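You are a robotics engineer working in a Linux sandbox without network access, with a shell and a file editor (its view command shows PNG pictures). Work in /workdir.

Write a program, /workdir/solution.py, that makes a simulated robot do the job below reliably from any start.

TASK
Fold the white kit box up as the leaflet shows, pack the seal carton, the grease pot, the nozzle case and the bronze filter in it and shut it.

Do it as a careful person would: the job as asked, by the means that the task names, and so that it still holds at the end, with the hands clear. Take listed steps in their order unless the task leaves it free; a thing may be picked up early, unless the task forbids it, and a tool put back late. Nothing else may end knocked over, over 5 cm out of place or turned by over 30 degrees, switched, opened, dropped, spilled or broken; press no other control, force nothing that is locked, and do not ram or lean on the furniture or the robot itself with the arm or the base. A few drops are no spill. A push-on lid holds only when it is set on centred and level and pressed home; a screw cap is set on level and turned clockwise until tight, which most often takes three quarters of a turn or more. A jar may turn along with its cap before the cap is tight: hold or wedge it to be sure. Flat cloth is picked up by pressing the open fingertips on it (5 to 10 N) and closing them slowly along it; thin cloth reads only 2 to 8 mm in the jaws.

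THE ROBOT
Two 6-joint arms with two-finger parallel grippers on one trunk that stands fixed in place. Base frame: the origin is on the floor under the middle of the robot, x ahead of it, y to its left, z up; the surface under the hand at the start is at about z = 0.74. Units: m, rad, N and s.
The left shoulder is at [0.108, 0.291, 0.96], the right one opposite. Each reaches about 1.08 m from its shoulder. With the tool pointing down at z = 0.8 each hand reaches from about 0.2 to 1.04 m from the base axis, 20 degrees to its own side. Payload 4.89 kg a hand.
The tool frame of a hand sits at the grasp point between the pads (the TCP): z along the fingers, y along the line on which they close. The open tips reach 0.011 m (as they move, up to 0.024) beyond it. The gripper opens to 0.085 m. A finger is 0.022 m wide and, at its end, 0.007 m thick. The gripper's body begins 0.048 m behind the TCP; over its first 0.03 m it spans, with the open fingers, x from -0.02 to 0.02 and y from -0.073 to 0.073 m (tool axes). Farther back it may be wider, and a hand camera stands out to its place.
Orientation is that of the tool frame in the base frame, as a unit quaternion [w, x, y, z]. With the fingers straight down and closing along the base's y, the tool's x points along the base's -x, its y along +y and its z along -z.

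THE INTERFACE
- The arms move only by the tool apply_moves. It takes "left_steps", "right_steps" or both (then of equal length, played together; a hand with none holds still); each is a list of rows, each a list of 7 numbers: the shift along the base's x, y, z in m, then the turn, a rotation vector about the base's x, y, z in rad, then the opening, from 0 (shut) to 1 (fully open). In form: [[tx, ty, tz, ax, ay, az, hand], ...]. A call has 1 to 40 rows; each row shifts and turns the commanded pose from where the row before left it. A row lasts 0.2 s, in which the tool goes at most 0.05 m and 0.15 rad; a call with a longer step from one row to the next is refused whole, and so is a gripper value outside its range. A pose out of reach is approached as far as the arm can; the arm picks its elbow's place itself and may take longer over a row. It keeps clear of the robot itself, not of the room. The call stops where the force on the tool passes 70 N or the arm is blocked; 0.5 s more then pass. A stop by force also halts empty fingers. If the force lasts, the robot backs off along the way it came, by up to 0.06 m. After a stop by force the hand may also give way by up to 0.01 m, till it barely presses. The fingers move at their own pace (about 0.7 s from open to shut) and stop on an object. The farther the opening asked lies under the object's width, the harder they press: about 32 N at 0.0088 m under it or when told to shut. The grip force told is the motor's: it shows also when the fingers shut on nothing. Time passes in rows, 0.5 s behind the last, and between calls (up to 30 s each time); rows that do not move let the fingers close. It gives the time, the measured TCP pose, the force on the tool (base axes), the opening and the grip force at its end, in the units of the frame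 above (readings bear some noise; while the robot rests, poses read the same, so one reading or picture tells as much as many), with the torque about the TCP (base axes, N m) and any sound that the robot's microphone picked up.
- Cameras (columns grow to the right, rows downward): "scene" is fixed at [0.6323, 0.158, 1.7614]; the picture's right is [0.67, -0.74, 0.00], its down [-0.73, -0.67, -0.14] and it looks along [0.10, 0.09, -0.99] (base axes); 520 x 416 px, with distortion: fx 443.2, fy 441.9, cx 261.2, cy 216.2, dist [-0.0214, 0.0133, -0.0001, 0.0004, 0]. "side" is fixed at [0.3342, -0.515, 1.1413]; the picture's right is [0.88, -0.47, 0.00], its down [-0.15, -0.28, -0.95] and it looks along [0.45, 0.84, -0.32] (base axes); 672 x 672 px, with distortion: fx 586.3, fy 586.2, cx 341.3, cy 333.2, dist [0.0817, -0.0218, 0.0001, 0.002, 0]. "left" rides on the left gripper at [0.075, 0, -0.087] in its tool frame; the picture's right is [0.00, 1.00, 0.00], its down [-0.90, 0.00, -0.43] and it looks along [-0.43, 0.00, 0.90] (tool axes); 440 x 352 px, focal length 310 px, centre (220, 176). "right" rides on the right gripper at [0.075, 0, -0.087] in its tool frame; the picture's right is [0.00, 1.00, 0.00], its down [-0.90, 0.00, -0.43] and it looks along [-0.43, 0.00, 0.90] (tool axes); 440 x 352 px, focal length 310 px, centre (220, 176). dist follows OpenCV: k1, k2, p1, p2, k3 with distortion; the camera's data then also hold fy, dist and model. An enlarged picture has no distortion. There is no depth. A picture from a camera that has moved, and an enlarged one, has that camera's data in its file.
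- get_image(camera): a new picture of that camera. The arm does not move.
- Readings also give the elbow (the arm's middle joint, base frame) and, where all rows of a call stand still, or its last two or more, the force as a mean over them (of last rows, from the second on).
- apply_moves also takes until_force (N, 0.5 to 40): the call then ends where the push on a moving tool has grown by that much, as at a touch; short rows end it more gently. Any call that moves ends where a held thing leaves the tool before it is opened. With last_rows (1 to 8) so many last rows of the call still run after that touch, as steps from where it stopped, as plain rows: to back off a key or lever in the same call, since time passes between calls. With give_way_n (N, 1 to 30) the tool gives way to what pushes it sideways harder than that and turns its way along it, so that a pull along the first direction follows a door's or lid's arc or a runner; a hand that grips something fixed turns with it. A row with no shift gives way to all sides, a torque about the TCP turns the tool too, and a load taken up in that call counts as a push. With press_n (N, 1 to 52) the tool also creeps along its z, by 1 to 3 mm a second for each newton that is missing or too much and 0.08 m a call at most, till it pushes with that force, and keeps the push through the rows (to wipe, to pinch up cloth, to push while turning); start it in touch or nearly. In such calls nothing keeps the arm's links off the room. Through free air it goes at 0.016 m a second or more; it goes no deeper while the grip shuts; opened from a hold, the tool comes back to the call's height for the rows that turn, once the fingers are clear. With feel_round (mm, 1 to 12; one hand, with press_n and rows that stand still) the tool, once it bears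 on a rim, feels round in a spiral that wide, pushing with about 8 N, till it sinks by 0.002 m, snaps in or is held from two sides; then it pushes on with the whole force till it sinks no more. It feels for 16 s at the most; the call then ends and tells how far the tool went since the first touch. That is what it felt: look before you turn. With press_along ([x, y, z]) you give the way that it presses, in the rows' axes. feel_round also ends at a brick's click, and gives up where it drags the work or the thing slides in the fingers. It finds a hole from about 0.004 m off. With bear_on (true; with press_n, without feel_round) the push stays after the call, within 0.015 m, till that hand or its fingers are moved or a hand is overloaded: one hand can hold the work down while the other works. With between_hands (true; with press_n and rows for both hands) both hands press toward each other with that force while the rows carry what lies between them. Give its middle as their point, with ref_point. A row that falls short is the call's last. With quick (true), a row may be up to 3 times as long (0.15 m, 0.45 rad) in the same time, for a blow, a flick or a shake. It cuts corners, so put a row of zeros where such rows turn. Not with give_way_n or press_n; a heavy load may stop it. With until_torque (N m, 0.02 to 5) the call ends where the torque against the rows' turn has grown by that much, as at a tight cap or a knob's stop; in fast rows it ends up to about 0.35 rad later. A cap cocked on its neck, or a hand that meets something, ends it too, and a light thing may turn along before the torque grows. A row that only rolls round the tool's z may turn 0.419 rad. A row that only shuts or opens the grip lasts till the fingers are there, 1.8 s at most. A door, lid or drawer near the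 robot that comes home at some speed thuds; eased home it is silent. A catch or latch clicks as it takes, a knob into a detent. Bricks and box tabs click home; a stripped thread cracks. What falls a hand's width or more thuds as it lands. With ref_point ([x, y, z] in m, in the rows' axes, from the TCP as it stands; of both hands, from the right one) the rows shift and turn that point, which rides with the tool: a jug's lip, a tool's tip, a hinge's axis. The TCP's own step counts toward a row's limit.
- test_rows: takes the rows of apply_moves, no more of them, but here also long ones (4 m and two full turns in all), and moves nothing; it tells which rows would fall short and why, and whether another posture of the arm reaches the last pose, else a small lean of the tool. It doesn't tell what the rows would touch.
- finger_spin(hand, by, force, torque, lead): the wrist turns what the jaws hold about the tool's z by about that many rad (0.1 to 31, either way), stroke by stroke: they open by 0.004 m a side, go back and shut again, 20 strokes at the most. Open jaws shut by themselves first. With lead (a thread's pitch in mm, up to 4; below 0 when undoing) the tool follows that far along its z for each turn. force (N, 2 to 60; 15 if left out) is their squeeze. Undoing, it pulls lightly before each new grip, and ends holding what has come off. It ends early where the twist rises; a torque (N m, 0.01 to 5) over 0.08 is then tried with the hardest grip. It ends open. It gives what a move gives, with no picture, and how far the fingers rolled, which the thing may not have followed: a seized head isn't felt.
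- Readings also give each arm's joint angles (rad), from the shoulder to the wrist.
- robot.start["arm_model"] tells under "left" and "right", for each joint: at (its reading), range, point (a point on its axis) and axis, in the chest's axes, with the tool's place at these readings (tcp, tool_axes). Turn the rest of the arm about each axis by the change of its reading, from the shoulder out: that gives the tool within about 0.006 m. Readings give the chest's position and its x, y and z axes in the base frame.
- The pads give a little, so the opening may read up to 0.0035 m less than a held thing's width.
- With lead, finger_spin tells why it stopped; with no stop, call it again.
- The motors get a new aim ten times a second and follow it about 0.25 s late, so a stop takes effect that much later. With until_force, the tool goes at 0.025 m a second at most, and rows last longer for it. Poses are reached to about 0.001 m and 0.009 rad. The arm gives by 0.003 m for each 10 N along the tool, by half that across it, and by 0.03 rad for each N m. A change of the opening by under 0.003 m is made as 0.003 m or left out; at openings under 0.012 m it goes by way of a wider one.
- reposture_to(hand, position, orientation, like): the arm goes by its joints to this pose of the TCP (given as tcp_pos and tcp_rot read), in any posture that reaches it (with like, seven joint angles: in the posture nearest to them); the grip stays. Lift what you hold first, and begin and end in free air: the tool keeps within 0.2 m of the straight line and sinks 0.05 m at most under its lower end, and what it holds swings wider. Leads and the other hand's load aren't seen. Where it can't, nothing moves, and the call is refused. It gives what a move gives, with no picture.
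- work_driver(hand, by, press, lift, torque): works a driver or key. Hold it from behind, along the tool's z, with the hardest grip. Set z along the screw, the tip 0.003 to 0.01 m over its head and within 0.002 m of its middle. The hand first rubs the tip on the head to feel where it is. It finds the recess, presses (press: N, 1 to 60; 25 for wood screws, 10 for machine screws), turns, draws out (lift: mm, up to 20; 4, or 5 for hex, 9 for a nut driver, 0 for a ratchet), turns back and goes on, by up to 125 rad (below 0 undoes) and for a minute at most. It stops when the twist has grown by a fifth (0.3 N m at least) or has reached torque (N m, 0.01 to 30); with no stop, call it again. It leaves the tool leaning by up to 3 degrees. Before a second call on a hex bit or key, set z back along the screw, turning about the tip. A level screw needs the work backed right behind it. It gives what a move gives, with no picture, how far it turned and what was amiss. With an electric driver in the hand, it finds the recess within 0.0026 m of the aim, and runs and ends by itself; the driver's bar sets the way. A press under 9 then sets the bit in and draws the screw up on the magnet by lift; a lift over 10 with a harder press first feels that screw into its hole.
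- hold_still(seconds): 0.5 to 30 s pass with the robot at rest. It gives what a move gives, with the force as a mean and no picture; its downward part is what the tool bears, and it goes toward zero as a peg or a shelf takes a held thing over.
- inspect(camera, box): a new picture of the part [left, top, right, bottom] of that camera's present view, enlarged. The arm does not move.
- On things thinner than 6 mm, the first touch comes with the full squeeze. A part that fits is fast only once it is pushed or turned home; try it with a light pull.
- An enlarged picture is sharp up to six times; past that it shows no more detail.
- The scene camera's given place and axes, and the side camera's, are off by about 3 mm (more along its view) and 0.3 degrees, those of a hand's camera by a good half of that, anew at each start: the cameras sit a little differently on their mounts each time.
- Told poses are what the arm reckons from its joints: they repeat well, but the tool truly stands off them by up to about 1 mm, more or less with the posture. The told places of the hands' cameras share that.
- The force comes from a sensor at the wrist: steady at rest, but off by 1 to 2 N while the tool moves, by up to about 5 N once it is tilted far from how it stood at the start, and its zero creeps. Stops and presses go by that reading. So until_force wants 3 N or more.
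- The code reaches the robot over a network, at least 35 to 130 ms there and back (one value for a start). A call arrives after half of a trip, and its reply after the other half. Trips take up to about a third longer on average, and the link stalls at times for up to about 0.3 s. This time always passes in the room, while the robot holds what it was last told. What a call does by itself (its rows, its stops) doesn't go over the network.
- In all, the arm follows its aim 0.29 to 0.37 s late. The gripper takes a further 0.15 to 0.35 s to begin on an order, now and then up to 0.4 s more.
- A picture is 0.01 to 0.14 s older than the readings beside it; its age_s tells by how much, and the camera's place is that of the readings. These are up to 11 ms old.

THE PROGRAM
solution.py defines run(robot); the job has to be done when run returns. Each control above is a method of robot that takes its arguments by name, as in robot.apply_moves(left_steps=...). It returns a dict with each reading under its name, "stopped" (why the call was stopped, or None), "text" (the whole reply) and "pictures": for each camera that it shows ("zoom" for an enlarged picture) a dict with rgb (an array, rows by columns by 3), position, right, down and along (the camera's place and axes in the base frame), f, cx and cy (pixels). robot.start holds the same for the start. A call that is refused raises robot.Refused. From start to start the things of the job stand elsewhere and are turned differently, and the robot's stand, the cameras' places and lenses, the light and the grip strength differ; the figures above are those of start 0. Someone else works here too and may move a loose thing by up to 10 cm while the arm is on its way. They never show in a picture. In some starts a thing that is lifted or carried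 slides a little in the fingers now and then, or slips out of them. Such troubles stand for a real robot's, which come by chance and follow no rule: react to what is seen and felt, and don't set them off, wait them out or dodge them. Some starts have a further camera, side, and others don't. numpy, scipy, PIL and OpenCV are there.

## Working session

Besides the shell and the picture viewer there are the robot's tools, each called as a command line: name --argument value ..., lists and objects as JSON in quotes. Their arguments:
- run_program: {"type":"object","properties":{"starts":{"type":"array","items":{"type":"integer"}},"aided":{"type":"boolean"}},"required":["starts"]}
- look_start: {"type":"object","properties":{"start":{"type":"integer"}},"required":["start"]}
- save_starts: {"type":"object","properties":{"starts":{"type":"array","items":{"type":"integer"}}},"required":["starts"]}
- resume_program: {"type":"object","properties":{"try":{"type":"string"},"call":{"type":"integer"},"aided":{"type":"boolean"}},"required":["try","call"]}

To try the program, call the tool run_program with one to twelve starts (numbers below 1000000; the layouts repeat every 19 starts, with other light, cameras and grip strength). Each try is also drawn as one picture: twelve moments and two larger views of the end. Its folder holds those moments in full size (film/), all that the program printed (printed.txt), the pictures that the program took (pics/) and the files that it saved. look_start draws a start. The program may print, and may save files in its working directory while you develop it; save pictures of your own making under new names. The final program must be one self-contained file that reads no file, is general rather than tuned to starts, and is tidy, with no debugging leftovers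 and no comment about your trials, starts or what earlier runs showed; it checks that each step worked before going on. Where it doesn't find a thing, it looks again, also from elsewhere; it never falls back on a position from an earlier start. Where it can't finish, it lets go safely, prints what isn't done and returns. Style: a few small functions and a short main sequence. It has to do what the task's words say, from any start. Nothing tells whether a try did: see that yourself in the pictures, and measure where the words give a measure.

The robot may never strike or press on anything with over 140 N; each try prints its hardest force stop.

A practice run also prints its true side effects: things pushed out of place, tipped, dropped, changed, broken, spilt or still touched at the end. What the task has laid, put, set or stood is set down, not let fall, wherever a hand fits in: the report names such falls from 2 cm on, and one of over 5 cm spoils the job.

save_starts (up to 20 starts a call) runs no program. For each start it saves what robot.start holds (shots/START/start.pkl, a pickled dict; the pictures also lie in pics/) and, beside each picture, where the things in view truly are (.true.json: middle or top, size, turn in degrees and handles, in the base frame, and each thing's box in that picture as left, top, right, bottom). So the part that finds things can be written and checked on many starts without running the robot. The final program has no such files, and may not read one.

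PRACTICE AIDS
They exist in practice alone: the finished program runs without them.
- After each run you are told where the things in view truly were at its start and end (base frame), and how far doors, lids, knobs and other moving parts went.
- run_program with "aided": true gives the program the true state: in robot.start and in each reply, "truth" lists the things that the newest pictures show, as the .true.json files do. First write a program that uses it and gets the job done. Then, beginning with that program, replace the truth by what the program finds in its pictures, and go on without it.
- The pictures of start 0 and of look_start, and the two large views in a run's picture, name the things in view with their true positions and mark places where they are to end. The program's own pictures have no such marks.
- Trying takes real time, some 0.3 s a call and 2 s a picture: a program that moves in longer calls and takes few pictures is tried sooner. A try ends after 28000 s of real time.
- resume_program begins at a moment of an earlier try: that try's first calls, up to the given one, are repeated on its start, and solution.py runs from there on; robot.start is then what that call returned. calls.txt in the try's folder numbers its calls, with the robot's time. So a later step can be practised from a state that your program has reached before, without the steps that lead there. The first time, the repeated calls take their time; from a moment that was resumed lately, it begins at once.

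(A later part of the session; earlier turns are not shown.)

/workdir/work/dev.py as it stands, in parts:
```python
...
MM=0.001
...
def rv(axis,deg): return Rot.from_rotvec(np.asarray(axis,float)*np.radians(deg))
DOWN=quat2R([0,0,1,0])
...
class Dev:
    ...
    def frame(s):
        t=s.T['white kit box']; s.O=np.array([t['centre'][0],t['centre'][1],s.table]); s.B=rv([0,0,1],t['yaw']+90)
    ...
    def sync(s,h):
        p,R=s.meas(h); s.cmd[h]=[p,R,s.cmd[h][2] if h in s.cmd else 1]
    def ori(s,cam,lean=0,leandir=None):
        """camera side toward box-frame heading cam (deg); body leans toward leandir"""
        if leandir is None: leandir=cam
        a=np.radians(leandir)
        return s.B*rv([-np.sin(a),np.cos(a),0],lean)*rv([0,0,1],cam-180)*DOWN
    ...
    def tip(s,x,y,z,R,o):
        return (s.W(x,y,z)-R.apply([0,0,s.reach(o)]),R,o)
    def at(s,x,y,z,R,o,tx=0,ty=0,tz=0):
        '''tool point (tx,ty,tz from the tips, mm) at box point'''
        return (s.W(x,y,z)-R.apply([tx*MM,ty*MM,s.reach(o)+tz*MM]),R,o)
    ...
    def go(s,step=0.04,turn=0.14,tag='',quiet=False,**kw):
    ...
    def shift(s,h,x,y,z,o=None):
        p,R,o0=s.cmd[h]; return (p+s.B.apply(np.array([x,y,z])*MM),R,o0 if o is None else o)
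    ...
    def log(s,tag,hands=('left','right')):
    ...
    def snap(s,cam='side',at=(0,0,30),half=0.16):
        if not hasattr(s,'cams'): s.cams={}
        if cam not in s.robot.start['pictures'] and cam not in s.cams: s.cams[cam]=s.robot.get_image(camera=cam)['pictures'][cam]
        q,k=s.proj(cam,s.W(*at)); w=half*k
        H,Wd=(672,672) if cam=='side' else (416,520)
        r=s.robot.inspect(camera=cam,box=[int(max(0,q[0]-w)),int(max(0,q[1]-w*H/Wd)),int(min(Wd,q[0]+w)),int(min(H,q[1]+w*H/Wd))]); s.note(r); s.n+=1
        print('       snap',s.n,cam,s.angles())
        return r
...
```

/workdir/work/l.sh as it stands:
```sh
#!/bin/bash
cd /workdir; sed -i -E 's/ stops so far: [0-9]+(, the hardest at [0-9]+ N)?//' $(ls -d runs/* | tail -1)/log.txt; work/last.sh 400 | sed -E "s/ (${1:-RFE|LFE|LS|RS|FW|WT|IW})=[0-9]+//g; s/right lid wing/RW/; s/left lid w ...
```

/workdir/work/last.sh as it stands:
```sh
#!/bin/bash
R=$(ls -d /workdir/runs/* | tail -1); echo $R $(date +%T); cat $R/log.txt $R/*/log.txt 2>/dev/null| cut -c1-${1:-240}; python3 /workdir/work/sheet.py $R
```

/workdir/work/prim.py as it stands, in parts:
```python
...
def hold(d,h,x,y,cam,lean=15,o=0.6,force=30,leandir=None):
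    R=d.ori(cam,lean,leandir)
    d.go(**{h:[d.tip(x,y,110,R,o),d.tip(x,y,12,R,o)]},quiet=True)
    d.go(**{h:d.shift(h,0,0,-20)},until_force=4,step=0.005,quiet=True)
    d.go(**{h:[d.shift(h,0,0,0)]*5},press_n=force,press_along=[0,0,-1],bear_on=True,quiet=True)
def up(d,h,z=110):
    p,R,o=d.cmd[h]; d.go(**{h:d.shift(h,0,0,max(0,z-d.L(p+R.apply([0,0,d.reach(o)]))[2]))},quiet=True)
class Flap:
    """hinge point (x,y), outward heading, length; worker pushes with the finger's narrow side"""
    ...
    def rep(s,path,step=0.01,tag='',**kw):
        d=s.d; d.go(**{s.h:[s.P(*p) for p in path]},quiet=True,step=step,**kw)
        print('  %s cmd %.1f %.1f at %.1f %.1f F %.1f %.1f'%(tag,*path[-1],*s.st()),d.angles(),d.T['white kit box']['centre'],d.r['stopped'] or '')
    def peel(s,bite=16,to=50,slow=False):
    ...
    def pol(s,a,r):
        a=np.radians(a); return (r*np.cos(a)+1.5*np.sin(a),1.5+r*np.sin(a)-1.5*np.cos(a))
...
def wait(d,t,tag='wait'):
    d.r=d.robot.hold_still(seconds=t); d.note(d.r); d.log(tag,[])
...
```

```bash
cd /workdir; work/l.sh
```

```text
/workdir/runs/045_start6 08:39:17
       snap 1 side lid=83 TK=103 BW=91 LBE=90 RBE=90 RW=102
 438.6 away | R (-100.9 -149.4 155.2) e(-0.5 0.3 0.8) F(-0.2 -0.6 -2.2) g0.0 | box(0 0 1 y-90 t0) lid=83 BW=90 LBE=90 RBE=90 TK=103 RW=102 LW=90
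 441.6 wipe | L (-45.5 -0.1 53.1) e(0.5 0.1 -0.1) F(0.1 -0.3 3.0) g0.0 | box(-73 -2 1 y-90 t0) lid=81 BW=90 LBE=90 TK=103 RBE=90 RW=102 LW=90
       snap 4 side lid=81 BW=90 LBE=90 TK=103 RBE=90 RW=102 LW=90
 442.6 press | L (-45.7 -0.1 50.6) e(0.7 0.1 -0.6) F(-0.8 -0.3 3.0) g0.0 | box(-73 -2 1 y-90 t0) lid=84 BW=90 LBE=90 RBE=90 TK=103 RW=102 LW=90
 443.6 press | L (-45.6 0.1 48.1) e(0.6 -0.1 -0.1) F(-1.0 -0.2 3.1) g0.0 | box(-73 -2 1 y-90 t0) lid=87 BW=90 LBE=90 RBE=90 TK=103 RW=102 LW=90
 444.5 press | L (-45.8 0.0 47.5) e(0.8 0.0 -0.5) F(-0.9 0.0 3.2) g0.0 | box(-73 -2 1 y-90 t0) lid=88 BW=90 LBE=90 RBE=90 TK=103 RW=102 LW=90
 445.4 press | L (-45.6 0.0 46.0) e(0.6 0.0 0.0) F(-0.5 0.0 2.6) g0.0 | box(-73 -2 1 y-90 t0) lid=90 BW=90 LBE=90 RBE=90 TK=103 RW=102 LW=90
 446.4 press | L (-45.1 0.4 45.3) e(0.1 -0.4 -0.3) F(0.2 -0.2 3.1) g0.0 | box(-73 -2 1 y-89 t0) lid=91 BW=89 LBE=90 RBE=90 TK=103 RW=102 LW=90
 447.3 press | L (-45.4 0.5 43.7) e(0.4 -0.5 -0.7) F(0.2 -0.2 4.9) g0.0 | box(-73 -2 1 y-89 t0) lid=94 BW=89 LBE=90 RBE=90 TK=103 RW=102 LW=90
 448.3 press | L (-45.3 0.4 43.4) e(0.4 -0.4 -3.4) F(-1.2 0.1 11.7) g0.0 | box(-73 -2 1 y-89 t0) lid=94 BW=89 LBE=90 RBE=90 TK=103 RW=102 LW=90
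       snap 12 side lid=94 BW=89 LBE=90 RBE=90 TK=103 RW=102 LW=90
 458.9 wait | box(-73 -2 1 y-90 t0) lid=94 BW=89 LBE=90 RBE=90 TK=103 RW=102 LW=90
 459.9 up | L (-44.8 0.3 46.6) e(-0.2 -0.3 0.4) F(0.1 -0.3 2.2) g0.0 | box(-73 -2 1 y-90 t0) lid=90 BW=89 LBE=90 RBE=90 TK=103 RW=102 LW=90
 460.8 up | L (-44.9 0.3 49.5) e(-0.1 -0.3 0.5) F(-0.1 -0.4 1.5) g0.0 | box(-73 -2 1 y-90 t0) lid=87 BW=88 LBE=89 RBE=89 TK=103 RW=102 LW=90
 461.8 up | L (-45.0 0.3 54.4) e(0.0 -0.3 0.6) F(0.7 -0.6 1.5) g0.0 | box(-74 -2 1 y-90 t0) lid=84 BW=87 TK=103 LBE=89 RBE=89 RW=102 LW=90
 462.9 up | L (-44.8 0.2 64.6) e(-0.2 -0.2 0.4) F(-0.1 -0.3 1.2) g0.0 | box(-77 -2 1 y-90 t0) lid=75 BW=85 TK=103 RW=102 LW=90 LBE=89 RBE=89
 464.0 up | L (-44.7 0.2 79.6) e(-0.3 -0.2 0.4) F(-0.5 -0.4 1.3) g0.0 | box(-82 -2 1 y-90 t0) lid=64 TK=103 BW=81 RW=102 LW=90 LBE=89 RBE=89
 465.4 up | L (-45.3 0.3 99.6) e(0.3 -0.3 0.4) F(0.0 -0.8 1.1) g0.0 | box(-108 -2 2 y-90 t0) lid=61 TK=103 RW=102 LW=90 BW=62 LBE=88 RBE=87
 467.1 up | L (-45.1 0.2 139.6) e(0.1 -0.2 0.4) F(-0.1 -0.8 0.9) g0.0 | box(-108 -2 1 y-90 t0) TK=103 lid=59 RW=102 LW=90 BW=54 LBE=87 RBE=87
       snap 20 side TK=103 lid=59 RW=102 LW=90 BW=54 LBE=87 RBE=87
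 477.8 wait | box(-108 -2 1 y-90 t0) TK=103 lid=59 RW=102 LW=90 BW=54 LBE=87 RBE=87
       snap 21 side TK=103 lid=59 RW=102 LW=90 BW=54 LBE=87 RBE=87
280 477.9 s inspect
```

```bash
cd /workdir; sed -E 's/right lid wing/RW/; s/left lid wing/LW/; s/lid flap/TK/' runs/037_start6/log.txt | cut -c1-170 | tail -32; sed -n '165,200p' runs/037_start6/calls.txt | tr '\n' ';'
```

```text
 237.4  | L (60.2 120.0 130.3) e(-0.2 0.1 -0.4) F(-0.2 -0.7 1.0) g0.0 | box(0 0 2 y-90 t0) WT=93 IW=86 FW=89 RFE=90 RS=90 LS=90 LBE=85 RBE=87
  bite cmd 32.8 -0.7 at 35.2 -0.6 F 7.0 2.5 LBE=85 RBE=87 LS=90 RS=90 IW=86 [0.509, 0.194, 0.742] 
  bite cmd 28.6 -0.7 at 34.2 -0.7 F 15.7 4.5 LBE=85 RBE=87 LS=90 RS=90 IW=86 [0.509, 0.194, 0.742] 
  bite cmd 27.7 -0.7 at 34.1 -0.7 F 16.4 4.5 LBE=85 RBE=87 LS=90 RS=90 IW=86 [0.509, 0.194, 0.742] 
  arc cmd 14.6 26.2 at 18.1 28.4 F 9.6 6.4 RW=57 LBE=85 RBE=87 LS=90 RS=90 IW=86 [0.51, 0.194, 0.742] 
   cmd 46.0 30.0 at 45.8 29.6 F 0.8 0.3 RW=26 LBE=85 RBE=87 LS=90 RS=90 IW=86 [0.51, 0.194, 0.742] 
   cmd 46.0 10.0 at 46.6 9.3 F 0.7 0.5 RW=26 LBE=85 RBE=87 LS=90 RS=90 IW=86 [0.51, 0.194, 0.742] 
  over cmd -23.8 9.4 at -22.2 10.2 F 3.4 3.7 RW=161 LBE=85 RBE=87 RS=90 LS=90 RFE=90 [0.51, 0.194, 0.742] 
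 273.8 press | R (181.5 -69.5 5.3) e(0.0 0.0 0.0) F(-4.6 -5.6 21.9) g0.0 | box(1 -1 2 y-90 t0) RW=172 LBE=85 RBE=87 RS=90 LS=90 RFE=90
  rest cmd 25.0 60.0 at 25.4 47.2 F 0.5 -0.3 RW=103 LBE=85 RBE=87 LS=90 RS=90 IW=86 [0.51, 0.194, 0.742] 
       snap 20 side RW=103 RBE=87 LBE=85 RS=90 LS=90 RFE=90
  bite cmd 32.8 -0.7 at 35.5 -0.6 F 8.2 1.2 RW=102 RBE=87 LBE=85 LS=90 RS=90 RFE=90 [0.511, 0.196, 0.742] 
  bite cmd 29.0 -0.7 at 34.7 -0.5 F 15.2 0.9 RW=102 RBE=87 LBE=85 LS=90 RS=90 RFE=90 [0.511, 0.196, 0.742] 
  bite cmd 28.0 -0.7 at 34.6 -0.5 F 16.6 1.3 RW=102 RBE=87 LBE=85 LS=90 RS=90 RFE=90 [0.511, 0.196, 0.742] 
  arc cmd 14.7 26.6 at 17.6 29.2 F 8.9 6.4 RW=102 LW=60 RBE=87 LBE=85 LS=90 RS=90 RFE=90 [0.511, 0.196, 0.742] 
   cmd 46.0 30.0 at 46.0 30.1 F -0.1 -0.5 RW=102 LW=27 RBE=87 LBE=85 RS=90 LS=90 RFE=90 [0.511, 0.196, 0.742] 
   cmd 46.0 10.0 at 45.7 10.1 F 0.1 -0.2 RW=102 LW=27 RBE=87 LBE=85 RS=90 LS=90 RFE=90 [0.511, 0.196, 0.742] 
  over cmd -23.8 9.4 at -23.4 10.0 F 2.5 2.7 LW=163 RW=102 LBE=85 RBE=87 LS=90 RS=90 RFE=90 [0.511, 0.196, 0.742] 
 312.3 press | L (180.3 68.5 5.7) e(0.0 0.0 0.0) F(-7.7 0.8 22.6) g0.0 | box(1 3 2 y-90 t0) LW=172 RW=102 LBE=85 RBE=87 LS=90 RS=90 RFE=90
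  rest cmd 25.0 60.0 at 25.7 50.3 F -0.3 -0.7 RW=102 LW=103 RBE=87 LBE=85 RS=90 LS=90 RFE=90 [0.511, 0.197, 0.742] 
       snap 37 side LW=103 RW=102 LBE=85 RBE=87 LS=90 RS=90 WT=93
 318.4 pre | L (290.6 0.4 109.2) e(-0.6 -0.3 0.8) F(0.3 -0.2 1.1) g0.0 | R (185.1 -10.5 110.6) e(-0.2 0.5 -0.6) F(-0.1 -0.3 -2.2) g0.0 | box(0 0 2 y-90 t0) RW=102 LW=103 
 322.9 held | L (289.9 0.2 109.7) e(0.1 -0.1 0.3) F(0.0 -0.2 1.1) g0.0 | R (190.7 -4.9 7.2) e(0.0 0.0 0.0) F(-8.0 -8.4 22.9) g0.0 | box(6 4 2 y-90 t0) RW=102 LW=103 RBE=8
  bite cmd 33.0 -0.8 at 38.4 0.8 F 12.9 0.7 TK=2 RW=102 LW=102 RBE=87 LBE=85 RS=90 LS=90 [0.518, 0.202, 0.742] 
  bite cmd 31.0 -0.8 at 37.8 1.8 F 17.6 0.5 TK=4 RW=102 LW=102 RBE=87 LBE=85 RS=90 LS=90 [0.517, 0.202, 0.742] 
  arc cmd 16.5 29.0 at 19.4 30.8 F 5.5 3.4 TK=61 RW=102 LW=102 RBE=87 LBE=85 RS=90 LS=90 [0.517, 0.202, 0.742] 
   cmd 46.0 30.0 at 46.0 29.7 F -0.8 0.1 TK=28 RW=102 LW=102 RBE=87 LBE=85 RS=90 LS=90 [0.517, 0.202, 0.742] 
   cmd 46.0 10.0 at 46.2 9.7 F -0.5 0.8 TK=28 RW=102 LW=102 RBE=87 LBE=85 RS=90 LS=90 [0.518, 0.202, 0.742] 
  over cmd -23.8 9.4 at -19.9 18.9 F 11.9 16.6 TK=148 RW=102 LW=102 RBE=87 LBE=85 RS=90 LS=90 IW=86 [0.518, 0.202, 0.742] 
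 355.7 press | L (231.1 1.3 5.4) e(0.0 0.0 0.0) F(5.6 7.0 21.4) g0.0 | box(7 5 2 y-90 t0) TK=172 RW=102 LW=102 RBE=87 LBE=85 RS=90 LS=90 IW=86
  rest cmd 25.0 60.0 at 22.9 48.1 F -0.9 0.3 RW=102 TK=104 LW=102 RBE=87 LBE=85 RS=90 LS=90 [0.518, 0.202, 0.742] 
       snap 54 side TK=104 RW=102 LW=102 RBE=87 LBE=85 RS=90 LS=90
165 278.0 s inspect;166 281.1 s apply_moves;167 282.7 s apply_moves;168 284.0 s apply_moves;169 285.7 s apply_moves;170 287.3 s apply_moves;171 288.6 s apply_moves;172 290.1 s apply_moves;173 291.2 s apply_moves;174 292.2 s apply_moves;175 295.5 s apply_moves;176 297.1 s apply_moves;177 300.4 s apply_moves;178 303.6 s apply_moves;179 312.3 s apply_moves;180 315.2 s apply_moves;181 316.4 s apply_moves;182 316.5 s inspect;183 318.4 s apply_moves;184 320.0 s apply_moves;185 321.2 s apply_moves;186 322.9 s apply_moves;187 324.5 s apply_moves;188 325.8 s apply_moves;189 327.1 s apply_moves;190 328.1 s apply_moves;191 331.4 s apply_moves;192 332.7 s apply_moves;193 336.1 s apply_moves;194 339.2 s apply_moves;195 348.0 s apply_moves;196 355.7 s apply_moves;197 359.6 s apply_moves;198 361.0 s apply_moves;199 361.1 s inspect;
```

```bash
cd /workdir; cat >> work/fw.py <<'EOF'
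def tuck2(d,to=105):
    d.go(left=d.tip(290,0,110,d.ori(90),0),right=d.tip(185,-10,110,d.ori(-135,30),0),quiet=True)
    hold(d,'right',185,-10,-135,lean=30,o=0); d.log('held')
    f=Flap(d,'left',(241,0),0,36,cam=90); f.peel(18,to=52)
    f.rep([(46,30),(46,10)],0.04)
    f.rep([(22,11)]+[f.pol(a,25) for a in (60,75,90)],tag='over')
    f.rep([f.pol(a,25) for a in (80,70,50)]+[(35,30),(35,60)],tag='rest')
    up(d,'right'); d.sync('right'); d.sync('left'); d.snap('side',(170,0,20),.14); d.frame()
def pinch(d,secs=5):
    def G(bw,o,g,back=0):
        a,b=np.radians([bw,o]); s,t=37,14; R=d.B*rv([0,-1,0],o-30)*rv([1,0,0],4)*DOWN
        p,R,g=d.tip(69+44*np.cos(a)+s*np.cos(b)-t*np.sin(b),80.5,1.5+44*np.sin(a)+s*np.sin(b)+t*np.cos(b),R,g/85)
        return p-R.apply([0,0,back*MM]),R,g
    d.go(left=G(0,0,30,80),right=d.tip(12,-15,110,d.ori(-135,25),0),tag='pre')
    hold(d,'right',12,-15,-135,lean=25,o=0); d.log('held')
    d.go(left=[G(0,0,30)],tag='down'); d.go(left=[G(0,0,0)],tag='shut')
    for b in (30,60,88):
        d.go(left=[G(c,c*.82,0) for c in (b-20,b-10,b)],step=.008,turn=.08,tag='lift %d'%b)
    d.snap('side',(100,0,40),0.16)
    wait(d,secs)
    d.go(left=[G(b,75,0) for b in (75,60,50)],step=.008,turn=.08,tag='back')
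    d.go(left=[G(50,75,30)]*4+[G(50,75,30,60)],tag='let go')
    d.snap('side',(100,0,40),0.16)
    up(d,'right',100); up(d,'left',190); d.sync('right'); d.log('end')
EOF
cat > work/e2.py <<'EOF'
def main(robot):
    d=Dev(robot); d.snap('side',(100,0,30),0.16); d.frame(); d.cmd['right'][2]=0; d.cmd['left'][2]=0
    tuck2(d); pinch(d)
EOF
cat work/dev.py work/prim.py work/fw.py work/e2.py > solution.py
```

```text
(no output)
```

resume_program --try "037_start6" --call 182 --aided true

```text
start 6: the program ran to its end; ended at 372 s after 33 calls; force stops 0; side effects: kit grease was dropped, not set down; grease pot was let fall 8 cm into its place; picture: runs/046_start6/film.png
truly, at the start (base frame, m): white kit box middle [0.507, 0.195, 0.741], turned -90.0 degrees; seal carton middle [0.558, 0.423, 0.749], turned 97.0 degrees; white kit box inside top [0.509, 0.195, 0.743], turned -90.0 degrees; grease pot middle [0.456, 0.372, 0.75], turned 35.0 degrees; nozzle case middle [0.618, 0.023, 0.749], turned -130.0 degrees; bronze filter middle [0.458, 0.002, 0.751], turned -62.0 degrees; blue flush bottle middle [0.453, -0.074, 0.782], turned 22.0 degrees; green primer bottle middle [0.453, -0.132, 0.777], turned 22.0 degrees; white kit box left side middle [0.506, 0.303, 0.741], turned to 0.0 degrees (shut 90.0, open 0.0); white kit box left front ear middle [0.414, 0.302, 0.741], turned to -0.0 degrees (shut 90.0, open 0.0); white kit box right back ear middle [0.598, 0.088, 0.741], turned to 0.0 degrees (shut 90.0, open 0.0); white kit box right side middle [0.508, 0.087, 0.741], turned to 0.0 degrees (shut 90.0, open 0.0); yellow oil bottle middle [0.453, -0.19, 0.779], turned 22.0 degrees; white kit box left back ear middle [0.597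, 0.304, 0.741], turned to 0.0 degrees (shut 90.0, open 0.0); black caddy middle [0.635, -0.19, 0.753], turned 0.0 degrees; white kit box right lid wing middle [0.687, 0.099, 0.741], turned to 0.0 degrees (shut 90.0, open 0.0)
truly, at the end (base frame, m): white kit box middle [0.512, 0.197, 0.741], turned -91.0 degrees; seal carton middle [0.558, 0.423, 0.749], turned 97.0 degrees; white kit box inside top [0.514, 0.197, 0.743], turned -91.0 degrees; grease pot middle [0.473, 0.495, 0.75], turned 26.0 degrees; nozzle case middle [0.618, 0.023, 0.749], turned -130.0 degrees; bronze filter middle [0.458, 0.002, 0.751], turned -62.0 degrees; white kit box wall top middle [0.446, 0.198, 0.784], turned to 93.2 degrees (shut 90.0, open 0.0); white kit box right side middle [0.512, 0.111, 0.763], turned to 89.5 degrees (shut 90.0, open 0.0); white kit box inner wall middle [0.45, 0.198, 0.763], turned to 85.9 degrees (shut 90.0, open 0.0); white kit box right back ear middle [0.579, 0.134, 0.763], turned to 87.2 degrees (shut 90.0, open 0.0); white kit box front wall middle [0.443, 0.198, 0.763], turned to 89.3 degrees (shut 90.0, open 0.0); white kit box right front ear middle [0.446, 0.138, 0.763], turned to 89.5 degrees (shut 90.0, open 0.0); white kit box back wall middle [0.598, 0.197, 0.756], turned to 41.3 degrees (shut 90.0, open 0.0); white kit box left back ear middle [0.581, 0.259, 0.763], turned to 85.7 degrees (shut 90.0, open 0.0); white kit box left side middle [0.513, 0.284, 0.763], turned to 89.7 degrees (shut 90.0, open 0.0); white kit box right lid wing middle [0.648, 0.118, 0.829], turned to 102.5 degrees (shut 90.0, open 0.0)
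truly, parts that move: white kit box left side turns from 90 (shut) to 0 (open) degrees: 0 at the start, 0 to 89.8 on the way, 89.7 at the end; white kit box left front ear turns from 90 (shut) to 0 (open) degrees: -0 at the start, -0 to -0 on the way, -0 at the end; white kit box right back ear turns from 90 (shut) to 0 (open) degrees: 0 at the start, 0 to 89.3 on the way, 87.2 at the end; white kit box right side turns from 90 (shut) to 0 (open) degrees: 0 at the start, 0 to 89.6 on the way, 89.5 at the end; white kit box left back ear turns from 90 (shut) to 0 (open) degrees: 0 at the start, 0 to 89.3 on the way, 85.7 at the end; white kit box right lid wing turns from 90 (shut) to 0 (open) degrees: 0 at the start, 0 to 172 on the way, 102.5 at the end; white kit box wall top turns from 90 (shut) to 0 (open) degrees: 93.3 at the start, 93.2 to 93.3 on the way, 93.2 at the end; white kit box inner wall turns from 90 (shut) to 0 (open) degrees: 85.7 at the start, 85.7 to 85.9 on the way, 85.9 at the end
```

```bash
cd /workdir; work/l.sh 'RFE|LFE|LS|RS|FW|WT|IW|LBE|RBE'
```

```text
/workdir/runs/046_start6 08:43:41
       snap 1 side LW=103 RW=102
 323.2 held | L (288.8 -0.0 111.2) e(1.2 0.2 -1.2) F(0.3 -0.8 1.3) g0.0 | R (184.1 -9.5 7.4) e(0.0 0.0 0.0) F(-6.6 -5.7 29.3) g0.0 | box(1 0 2 y-90 t0) RW=102 LW=103
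  bite cmd 33.0 -0.6 at 33.7 -0.7 F 3.3 0.2 RW=102 LW=103 [0.512, 0.197, 0.742] 
  bite cmd 28.0 -0.6 at 32.5 0.4 F 12.6 0.7 TK=2 RW=102 LW=103 [0.512, 0.197, 0.742] 
  bite cmd 25.9 -0.6 at 32.2 0.8 F 17.1 0.7 TK=3 RW=102 LW=103 [0.512, 0.197, 0.742] 
  arc cmd 13.5 24.8 at 17.0 27.9 F 9.2 7.1 TK=56 RW=102 LW=102 [0.511, 0.197, 0.742] 
   cmd 46.0 10.0 at 46.2 9.4 F -0.1 0.8 TK=25 RW=102 LW=102 [0.511, 0.197, 0.742] 
  over cmd 1.5 26.5 at 3.9 29.7 F 3.5 7.1 TK=89 RW=102 LW=102 [0.511, 0.197, 0.742] 
  rest cmd 35.0 60.0 at 35.3 59.1 F 0.1 0.4 RW=102 TK=43 LW=102 [0.511, 0.197, 0.742] 
       snap 16 side TK=43 RW=102 LW=102
 345.2 pre | L (189.7 74.5 85.0) e(0.2 0.5 -0.4) F(1.1 -0.8 1.6) g30.0 | R (13.1 -15.2 109.7) e(-1.0 0.3 0.3) F(0.1 -0.3 -1.9) g0.0 | box(0 0 2 y-90 t0) LW=102 TK=43
 349.8 held | L (189.2 74.4 85.5) e(0.7 0.7 -0.9) F(0.5 -0.3 1.7) g30.0 | R (13.2 -14.8 6.5) e(0.0 0.0 0.0) F(-5.2 -6.5 29.8) g0.0 | box(1 0 1 y-90 t0) LW=102
 350.9 down | L (149.2 80.2 16.4) e(0.8 0.5 -0.9) F(1.2 0.0 2.3) g30.0 | box(1 0 1 y-90 t0) LW=102
 352.4 shut | L (149.0 80.6 16.0) e(0.9 -0.2 -0.5) F(1.3 1.7 1.7) g3.2 | box(1 0 1 y-90 t0) LW=94
 354.4 lift 30 | L (134.8 80.3 51.3) e(0.4 0.1 0.3) F(4.1 0.6 -2.9) g3.2 | box(1 0 1 y-90 t0) LW=94 BW=30 lid=-4
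 356.3 lift 60 | L (104.5 80.7 75.8) e(0.3 -0.2 1.1) F(3.7 1.7 -4.0) g3.2 | box(1 0 1 y-90 t0) LW=94 BW=60 lid=-10
 358.5 lift 88 | L (69.2 81.3 83.7) e(-0.6 -0.8 1.4) F(4.1 3.0 -5.4) g3.2 | box(1 1 1 y-90 t0) LW=94 BW=87 lid=-15
       snap 26 side LW=94 BW=87 lid=-15
 364.1 wait | box(1 1 1 y-90 t0) LW=94 BW=87 lid=-15
 365.7 back | L (90.8 80.6 75.8) e(2.3 -0.1 -1.5) F(-4.8 2.1 1.8) g3.2 | box(1 0 1 y-90 t0) LW=94 BW=55 lid=19
 369.2 let go | L (49.5 76.2 117.6) e(1.5 0.3 -0.7) F(-1.0 -0.4 0.9) g30.0 | box(2 0 1 y-91 t0) BW=41 LW=95
       snap 29 side BW=41 LW=95
 371.8 end | L (49.5 76.2 190.0) e(1.5 0.3 -0.0) F(-1.9 -0.2 1.0) g30.0 | R (12.7 -15.3 84.3) e(0.0 0.0 0.0) F(-0.4 0.1 -2.1) g0.0 | box(1 0 1 y-91 t0) BW=41 RW=102
215 371.8 s apply_moves
```

```bash
cd /workdir; cat >> work/fw.py <<'EOF'
def SB(d,x,z,lean,g=75):
    R=d.ori(90,lean,0); sg=np.sign(d.B.inv().apply(R.apply([0,1,0]))[0]); return d.at(x,0,z,R,g/85,0,sg*g/2)
def RC(d,x,z,lean=25): return d.at(x,0,z,d.ori(180,lean),0,-11)
def shut(d):
    d.go(right=[RC(d,-90,100),RC(d,-85,35)],left=[d.tip(150,40,220,d.ori(135),.88),SB(d,320,200,0)],tag='pre')
    d.go(right=RC(d,-71.5,35),left=SB(d,310,20,0),tag='behind')
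    for a in ((245,25,10),(175,35,25),(125,38,38),(95,36,42),(76,38,36),(71,40,30)):
        d.go(left=SB(d,*a),step=.015,tag=str(a))
        if a[0] in (175,95,71): d.snap('side',(30,0,60),0.16)
    d.go(right=[RC(d,-100,45),RC(d,-100,100),RC(d,-78,100)],tag='up')
    for a in ((-64,89),(-59,84),(-53,79)):
        d.go(right=RC(d,*a),step=.005,tag=str(a))
    d.snap('side',(0,0,60),0.12)
    for a,l in (((-53.5,69),26),((-54.5,61),22),((-55.5,55),19)):
        d.go(right=RC(d,*a),left=SB(d,71,40,l),step=.005,tag=str(a))
    d.snap('side',(0,0,60),0.12)
    d.go(left=SB(d,71,40,16),step=.005,tag='deeper')
    d.go(right=[RC(d,-80,58),RC(d,-100,120)],step=.02,tag='away')
    d.snap('side',(0,0,60),0.12)
    for z,l in ((39,13),(37,10),(34,10),(32,10)):
        d.go(left=SB(d,71,z,l),step=.005,tag='home')
    d.snap('side',(0,0,60),0.12)
    d.go(left=[SB(d,76,42,10),SB(d,80,130,10)],step=.01,tag='off')
    d.snap('side',(0,0,60),0.12)
    wait(d,15)
EOF
cat > work/e2.py <<'EOF'
def main(robot):
    d=Dev(robot); d.snap('side',(100,0,30),0.16); d.frame(); d.cmd['right'][2]=0
    shut(d)
EOF
cat work/dev.py work/prim.py work/fw.py work/e2.py > solution.py
```

```text
(no output)
```

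resume_program --try "046_start6" --call 215 --aided true

```text
start 6: the program ran to its end; ended at 422 s after 33 calls; force stops 0; side effects: kit box lid is still touched; picture: runs/047_start6/film.png
truly, at the start (base frame, m): white kit box middle [0.507, 0.195, 0.741], turned -90.0 degrees; seal carton middle [0.558, 0.423, 0.749], turned 97.0 degrees; white kit box inside top [0.509, 0.195, 0.743], turned -90.0 degrees; grease pot middle [0.456, 0.372, 0.75], turned 35.0 degrees; nozzle case middle [0.618, 0.023, 0.749], turned -130.0 degrees; bronze filter middle [0.458, 0.002, 0.751], turned -62.0 degrees; blue flush bottle middle [0.453, -0.074, 0.782], turned 22.0 degrees; green primer bottle middle [0.453, -0.132, 0.777], turned 22.0 degrees; white kit box left side middle [0.506, 0.303, 0.741], turned to 0.0 degrees (shut 90.0, open 0.0); white kit box left front ear middle [0.414, 0.302, 0.741], turned to -0.0 degrees (shut 90.0, open 0.0); white kit box right back ear middle [0.598, 0.088, 0.741], turned to 0.0 degrees (shut 90.0, open 0.0); white kit box right side middle [0.508, 0.087, 0.741], turned to 0.0 degrees (shut 90.0, open 0.0); yellow oil bottle middle [0.453, -0.19, 0.779], turned 22.0 degrees; white kit box left back ear middle [0.597, 0.304, 0.741], turned to 0.0 degrees (shut 90.0, open 0.0); black caddy middle [0.635, -0.19, 0.753], turned 0.0 degrees; white kit box right lid wing middle [0.687, 0.099, 0.741], turned to 0.0 degrees (shut 90.0, open 0.0)
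truly, at the end (base frame, m): white kit box middle [0.365, 0.2, 0.74], turned -91.0 degrees; seal carton middle [0.558, 0.423, 0.749], turned 97.0 degrees; white kit box inside top [0.367, 0.2, 0.741], turned -91.0 degrees; grease pot middle [0.473, 0.495, 0.75], turned 26.0 degrees; nozzle case middle [0.618, 0.023, 0.749], turned -130.0 degrees; bronze filter middle [0.458, 0.002, 0.751], turned -62.0 degrees; white kit box lid flap middle [0.499, 0.198, 0.914], turned to 43.0 degrees (shut 90.0, open 0.0); white kit box lid middle [0.483, 0.198, 0.838], turned to 18.2 degrees (shut 90.0, open 0.0); white kit box right lid wing middle [0.468, 0.12, 0.846], turned to 102.4 degrees (shut 90.0, open 0.0); white kit box left lid wing middle [0.471, 0.279, 0.846], turned to 94.6 degrees (shut 90.0, open 0.0); white kit box back wall middle [0.448, 0.199, 0.761], turned to 47.6 degrees (shut 90.0, open 0.0); white kit box right back ear middle [0.429, 0.137, 0.765], turned to 87.2 degrees (shut 90.0, open 0.0); white kit box left back ear middle [0.432, 0.261, 0.766], turned to 86.2 degrees (shut 90.0, open 0.0); white kit box wall top middle [0.296, 0.201, 0.778], turned to 92.5 degrees (shut 90.0, open 0.0); white kit box right side middle [0.362, 0.114, 0.761], turned to 89.5 degrees (shut 90.0, open 0.0); white kit box left side middle [0.365, 0.287, 0.761], turned to 89.7 degrees (shut 90.0, open 0.0)
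truly, parts that move: white kit box left side turns from 90 (shut) to 0 (open) degrees: 0 at the start, 0 to 89.7 on the way, 89.7 at the end; white kit box left front ear turns from 90 (shut) to 0 (open) degrees: -0 at the start, -0 to -0 on the way, -0 at the end; white kit box right back ear turns from 90 (shut) to 0 (open) degrees: 0 at the start, 0 to 93.4 on the way, 87.2 at the end; white kit box right side turns from 90 (shut) to 0 (open) degrees: 0 at the start, 0 to 89.6 on the way, 89.5 at the end; white kit box left back ear turns from 90 (shut) to 0 (open) degrees: 0 at the start, 0 to 93.3 on the way, 86.2 at the end; white kit box right lid wing turns from 90 (shut) to 0 (open) degrees: 0 at the start, 0 to 102.5 on the way, 102.4 at the end; white kit box left lid wing turns from 90 (shut) to 0 (open) degrees: 102.6 at the start, 93.6 to 102.6 on the way, 94.6 at the end; white kit box lid turns from 90 (shut) to 0 (open) degrees: 0.1 at the start, -14.6 to 44.2 on the way, 18.2 at the end
```

```bash
cd /workdir; work/l.sh 'RFE|LFE|LS|RS|FW|WT|IW|LBE|RBE'
```

```text
/workdir/runs/047_start6 08:47:06
       snap 1 side BW=41 RW=102
 375.7 pre | L (282.8 -0.1 200.2) e(-0.4 0.1 -0.2) F(-0.2 -0.3 1.3) g75.2 | R (-95.9 -0.1 30.0) e(1.0 0.1 0.4) F(1.0 -1.1 -1.8) g0.0 | box(0 0 1 y-91 t0) TK=43 lid=5
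 377.6 behind | L (273.7 0.1 20.3) e(-1.3 -0.1 -0.3) F(0.2 -0.2 1.2) g75.2 | R (-82.2 1.0 30.0) e(0.8 -1.0 0.4) F(0.3 -0.5 -2.4) g0.0 | box(0 0 1 y-91 t0) TK=43 lid=5 RW=102 LW=95
 379.4 (245, 25, 10) | L (208.8 -0.4 32.5) e(-0.8 0.4 -0.9) F(0.4 -0.8 1.2) g75.2 | box(-2 -0 2 y-91 t0) lid=6 TK=43 BW=53 RW=102
 381.1 (175, 35, 25) | L (142.7 -0.6 51.9) e(-1.7 0.5 -1.0) F(1.4 -0.7 1.5) g75.2 | box(1 0 7 y-90 t4) lid=7 BW=67 RW=102 LW=95
       snap 6 side lid=7 BW=67 RW=102 LW=95
 382.6 (125, 38, 38) | L (96.4 -0.6 62.2) e(-0.9 0.6 -1.0) F(2.0 -0.4 2.0) g75.2 | box(3 1 15 y-90 t11) BW=86 lid=8 RW=102 LW=95
 383.7 (95, 36, 42) | L (69.7 -0.6 62.9) e(-2.2 0.5 -1.3) F(4.4 -0.6 3.2) g76.8 | box(2 1 14 y-90 t11) BW=91 lid=16 RW=102 LW=95
       snap 9 side BW=91 lid=16 RW=102 LW=95
 385.8 (76, 38, 36) | L (47.7 -0.7 62.4) e(-1.4 0.6 -1.4) F(5.6 -0.5 4.0) g78.4 | box(2 1 16 y-90 t12) BW=91 lid=30 RW=102 LW=95
 386.7 (71, 40, 30) | L (40.6 -0.5 61.1) e(-1.7 0.5 -1.4) F(5.1 -0.3 4.5) g78.0 | box(2 1 17 y-90 t13) BW=91 lid=44 TK=43 RW=102
       snap 12 side BW=91 lid=44 TK=43 RW=102
 388.4 up | R (-88.8 0.8 95.4) e(0.8 -0.9 -0.0) F(0.1 -1.1 -2.6) g0.0 | box(-147 0 1 y-91 t0) lid=18 RW=102 LW=95 TK=43 BW=48
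 390.8 (-64, 89) | R (-75.4 -0.1 84.0) e(1.4 -0.0 0.4) F(0.8 -0.7 -2.7) g0.0 | box(-147 0 1 y-91 t0) lid=18 BW=48 RW=102 LW=95 TK=43
 391.9 (-59, 84) | R (-70.2 0.3 79.2) e(1.2 -0.4 0.2) F(0.7 -1.0 -2.2) g0.0 | box(-147 0 1 y-91 t0) lid=18 BW=48 RW=102 LW=95 TK=43
 393.1 (-53, 79) | R (-65.0 0.0 74.7) e(2.0 -0.1 -0.3) F(0.1 -0.9 -1.9) g0.0 | box(-147 0 1 y-91 t0) lid=18 BW=48 RW=102 LW=95 TK=43
       snap 17 side lid=18 BW=48 RW=102 LW=95 TK=43
 394.5 (-53.5, 69) | L (38.1 -0.9 56.6) e(-0.9 0.9 -0.1) F(0.7 -0.2 2.0) g75.2 | R (-64.6 0.1 64.4) e(1.1 -0.2 -0.0) F(0.5 -1.0 -1.9) g0.0 | box(-147 0 1 y-91 t0) lid=18 BW=48 RW=102 LW=95 TK=43
 395.6 (-54.5, 61) | L (36.5 -0.7 54.6) e(-0.2 0.7 -0.4) F(0.6 -0.2 1.6) g75.6 | R (-65.9 0.1 56.5) e(1.4 -0.2 -0.1) F(0.2 -0.5 -2.0) g0.0 | box(-147 0 1 y-91 t1) lid=18 BW=48 RW=102 LW=95 TK=43
 396.8 (-55.5, 55) | L (36.1 -1.2 53.3) e(-0.6 1.2 -0.8) F(0.6 -0.8 2.0) g75.6 | R (-67.2 0.3 50.5) e(1.7 -0.3 -0.1) F(0.4 -0.3 -1.8) g0.0 | box(-147 0 0 y-91 t2) BW=48 lid=18 RW=102 LW=95 TK=43
       snap 21 side BW=48 lid=18 RW=102 LW=95 TK=43
 397.8 deeper | L (35.5 -0.8 51.6) e(-0.6 0.7 -1.2) F(0.6 -0.2 2.0) g75.2 | box(-147 0 0 y-91 t4) BW=48 lid=18 RW=102 LW=95 TK=43
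 399.8 away | R (-111.6 -0.1 115.0) e(1.6 0.0 0.4) F(0.7 -1.0 -2.6) g0.0 | box(-147 0 -1 y-91 t4) lid=18 BW=48 TK=43 RW=102 LW=95
       snap 24 side lid=18 BW=48 TK=43 RW=102 LW=95
 400.8 home | L (35.0 -0.9 48.5) e(-0.5 0.9 -0.9) F(0.6 -0.6 1.5) g75.6 | box(-147 0 -1 y-91 t5) lid=18 BW=48 TK=43 RW=102 LW=95
 401.8 home | L (34.8 -0.9 43.9) e(-0.7 0.8 -0.3) F(0.2 -0.5 1.8) g75.2 | box(-147 0 -2 y-91 t6) lid=18 BW=48 TK=43 RW=102 LW=95
 402.7 home | L (35.0 -1.0 41.1) e(-0.9 0.9 -0.5) F(0.2 -0.4 1.7) g75.2 | box(-147 0 -2 y-91 t6) lid=18 BW=48 TK=43 RW=102 LW=95
 403.6 home | L (34.9 -0.9 38.9) e(-0.8 0.8 -0.3) F(-0.1 -0.0 1.3) g75.2 | box(-147 0 -2 y-91 t6) lid=18 BW=48 TK=43 RW=102 LW=95
       snap 29 side lid=18 BW=48 TK=43 RW=102 LW=95
 406.7 off | L (43.4 -0.5 137.0) e(-0.3 0.5 -0.4) F(0.1 0.2 1.1) g75.2 | box(-147 0 0 y-91 t4) TK=43 lid=18 RW=102 LW=95 BW=48
       snap 31 side TK=43 lid=18 RW=102 LW=95 BW=48
 422.4 wait | box(-147 0 0 y-91 t4) TK=43 lid=18 RW=102 LW=95 BW=48
248 422.4 s hold_still
```

View /workdir/work/a.png

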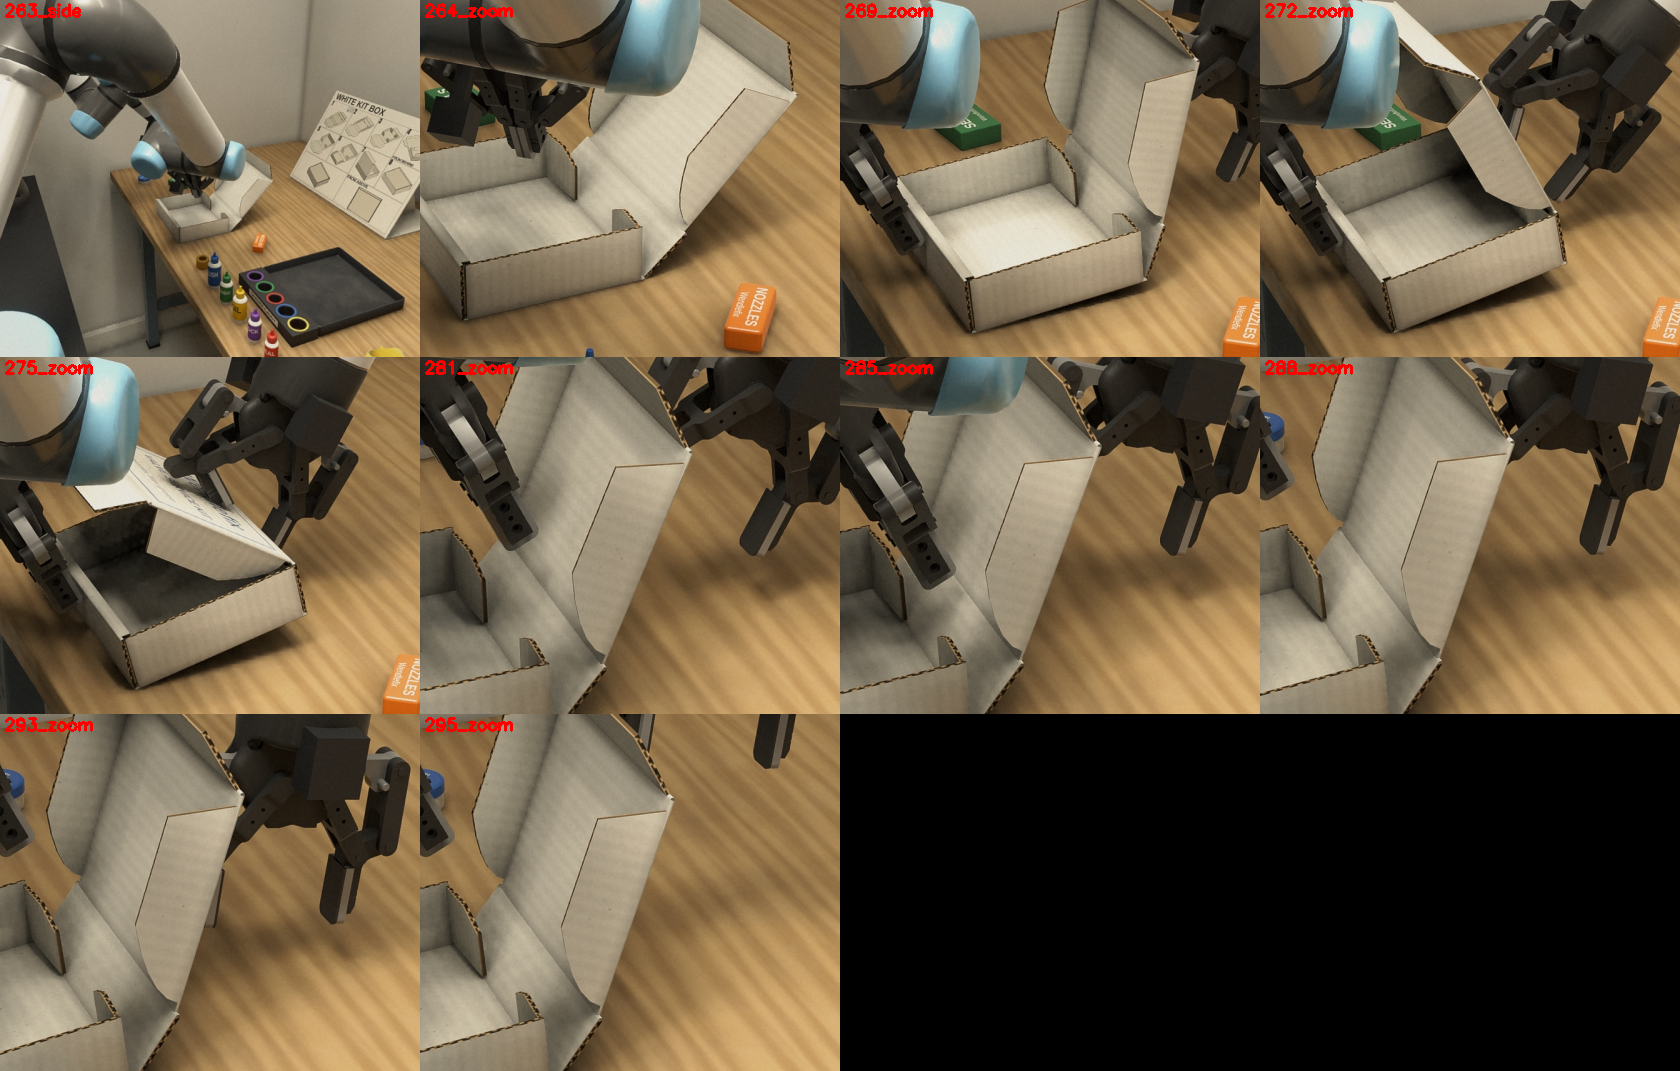

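```bash
cd /workdir; python - <<'EOF'
s=open('work/fw.py').read()
s=s[:s.index('def RC(')]+'''def RC(d,x,z,lean=30): return d.at(x,0,z,d.ori(180,lean),0,-11)
def shut(d):
    d.go(right=[RC(d,-65,100),RC(d,-64,56)],left=[d.tip(150,40,220,d.ori(135),.88),SB(d,320,200,0)],tag='pre')
    d.go(right=d.shift('right',0,0,-20),until_force=4,step=0.005,tag='touch')
    d.go(right=d.shift('right',0,0,-6),left=SB(d,310,20,0),tag='behind')
    for a in ((245,25,10),(175,35,25),(125,38,38),(95,36,42),(79,38,35),(74.5,40,27)):
        d.go(left=SB(d,*a),right=d.shift('right',0,0,0),step=.015,tag=str(a))
        if a[0] in (175,95,74.5): d.snap('side',(30,0,60),0.16)
    d.go(right=[d.shift('right',0,0,9)],step=.004,tag='ease')
    d.go(right=[RC(d,-100,60),RC(d,-100,100),RC(d,-72,100)],tag='up')
    for a in ((-63,85),(-57,78),(-51,74)):
        d.go(right=RC(d,*a),step=.005,tag=str(a))
    d.snap('side',(0,0,60),0.12)
    for a,l in (((-51.3,67),24),((-51.6,61),21),((-52.2,55),18.5)):
        d.go(right=RC(d,*a),left=SB(d,74,40,l),step=.005,tag=str(a))
    d.snap('side',(0,0,60),0.12)
    d.go(left=SB(d,74,40,16),step=.005,tag='deeper')
    d.go(right=[RC(d,-80,62),RC(d,-100,120)],step=.02,tag='away')
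    d.snap('side',(0,0,60),0.12)
    for z,l in ((39,13),(37,10),(34,10),(32,10)):
        d.go(left=SB(d,74,z,l),step=.005,tag='home')
    d.snap('side',(0,0,60),0.12)
    d.go(left=[SB(d,76,42,10),SB(d,80,130,10)],step=.01,tag='off')
    d.snap('side',(0,0,60),0.12)
    wait(d,15)
'''
open('work/fw.py','w').write(s)
EOF
cat work/dev.py work/prim.py work/fw.py work/e2.py > solution.py
```

```text
(no output)
```

resume_program --try "046_start6" --call 215 --aided true

```text
start 6: the program ran to its end; ended at 423 s after 35 calls; force stops 0; side effects: kit box flap is still touched; kit grease was dropped, not set down; grease pot was let fall 8 cm into its place; picture: runs/048_start6/film.png
truly, at the start (base frame, m): white kit box middle [0.507, 0.195, 0.741], turned -90.0 degrees; seal carton middle [0.558, 0.423, 0.749], turned 97.0 degrees; white kit box inside top [0.509, 0.195, 0.743], turned -90.0 degrees; grease pot middle [0.456, 0.372, 0.75], turned 35.0 degrees; nozzle case middle [0.618, 0.023, 0.749], turned -130.0 degrees; bronze filter middle [0.458, 0.002, 0.751], turned -62.0 degrees; blue flush bottle middle [0.453, -0.074, 0.782], turned 22.0 degrees; green primer bottle middle [0.453, -0.132, 0.777], turned 22.0 degrees; white kit box left side middle [0.506, 0.303, 0.741], turned to 0.0 degrees (shut 90.0, open 0.0); white kit box left front ear middle [0.414, 0.302, 0.741], turned to -0.0 degrees (shut 90.0, open 0.0); white kit box right back ear middle [0.598, 0.088, 0.741], turned to 0.0 degrees (shut 90.0, open 0.0); white kit box right side middle [0.508, 0.087, 0.741], turned to 0.0 degrees (shut 90.0, open 0.0); yellow oil bottle middle [0.453, -0.19, 0.779], turned 22.0 degrees; white kit box left back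 ear middle [0.597, 0.304, 0.741], turned to 0.0 degrees (shut 90.0, open 0.0); black caddy middle [0.635, -0.19, 0.753], turned 0.0 degrees; white kit box right lid wing middle [0.687, 0.099, 0.741], turned to 0.0 degrees (shut 90.0, open 0.0)
truly, at the end (base frame, m): white kit box middle [0.468, 0.199, 0.741], turned -91.0 degrees; seal carton middle [0.558, 0.423, 0.749], turned 97.0 degrees; white kit box inside top [0.47, 0.199, 0.743], turned -91.0 degrees; grease pot middle [0.473, 0.495, 0.75], turned 26.0 degrees; nozzle case middle [0.618, 0.023, 0.749], turned -130.0 degrees; bronze filter middle [0.458, 0.002, 0.751], turned -62.0 degrees; white kit box lid flap middle [0.423, 0.199, 0.857], turned to 39.4 degrees (shut 90.0, open 0.0); white kit box wall top middle [0.402, 0.2, 0.784], turned to 93.0 degrees (shut 90.0, open 0.0); white kit box lid middle [0.492, 0.198, 0.821], turned to 64.0 degrees (shut 90.0, open 0.0); white kit box front wall middle [0.399, 0.2, 0.763], turned to 89.3 degrees (shut 90.0, open 0.0); white kit box inner wall middle [0.406, 0.2, 0.763], turned to 86.1 degrees (shut 90.0, open 0.0); white kit box right front ear middle [0.402, 0.14, 0.763], turned to 89.5 degrees (shut 90.0, open 0.0); white kit box back wall middle [0.541, 0.198, 0.763], turned to 80.6 degrees (shut 90.0, open 0.0); white kit box right lid wing middle [0.48, 0.12, 0.81], turned to 102.4 degrees (shut 90.0, open 0.0); white kit box left lid wing middle [0.482, 0.279, 0.81], turned to 94.6 degrees (shut 90.0, open 0.0); white kit box right back ear middle [0.534, 0.135, 0.763], turned to 88.8 degrees (shut 90.0, open 0.0)
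truly, parts that move: white kit box left side turns from 90 (shut) to 0 (open) degrees: 0 at the start, 0 to 89.7 on the way, 89.7 at the end; white kit box left front ear turns from 90 (shut) to 0 (open) degrees: -0 at the start, -0 to -0 on the way, -0 at the end; white kit box right back ear turns from 90 (shut) to 0 (open) degrees: 0 at the start, 0 to 90.2 on the way, 88.8 at the end; white kit box right side turns from 90 (shut) to 0 (open) degrees: 0 at the start, 0 to 89.6 on the way, 89.6 at the end; white kit box left back ear turns from 90 (shut) to 0 (open) degrees: 0 at the start, 0 to 90.1 on the way, 90 at the end; white kit box right lid wing turns from 90 (shut) to 0 (open) degrees: 0 at the start, 0 to 102.5 on the way, 102.4 at the end; white kit box wall top turns from 90 (shut) to 0 (open) degrees: 93.2 at the start, 93 to 93.2 on the way, 93 at the end; white kit box inner wall turns from 90 (shut) to 0 (open) degrees: 85.9 at the start, 85.9 to 86.1 on the way, 86.1 at the end
```

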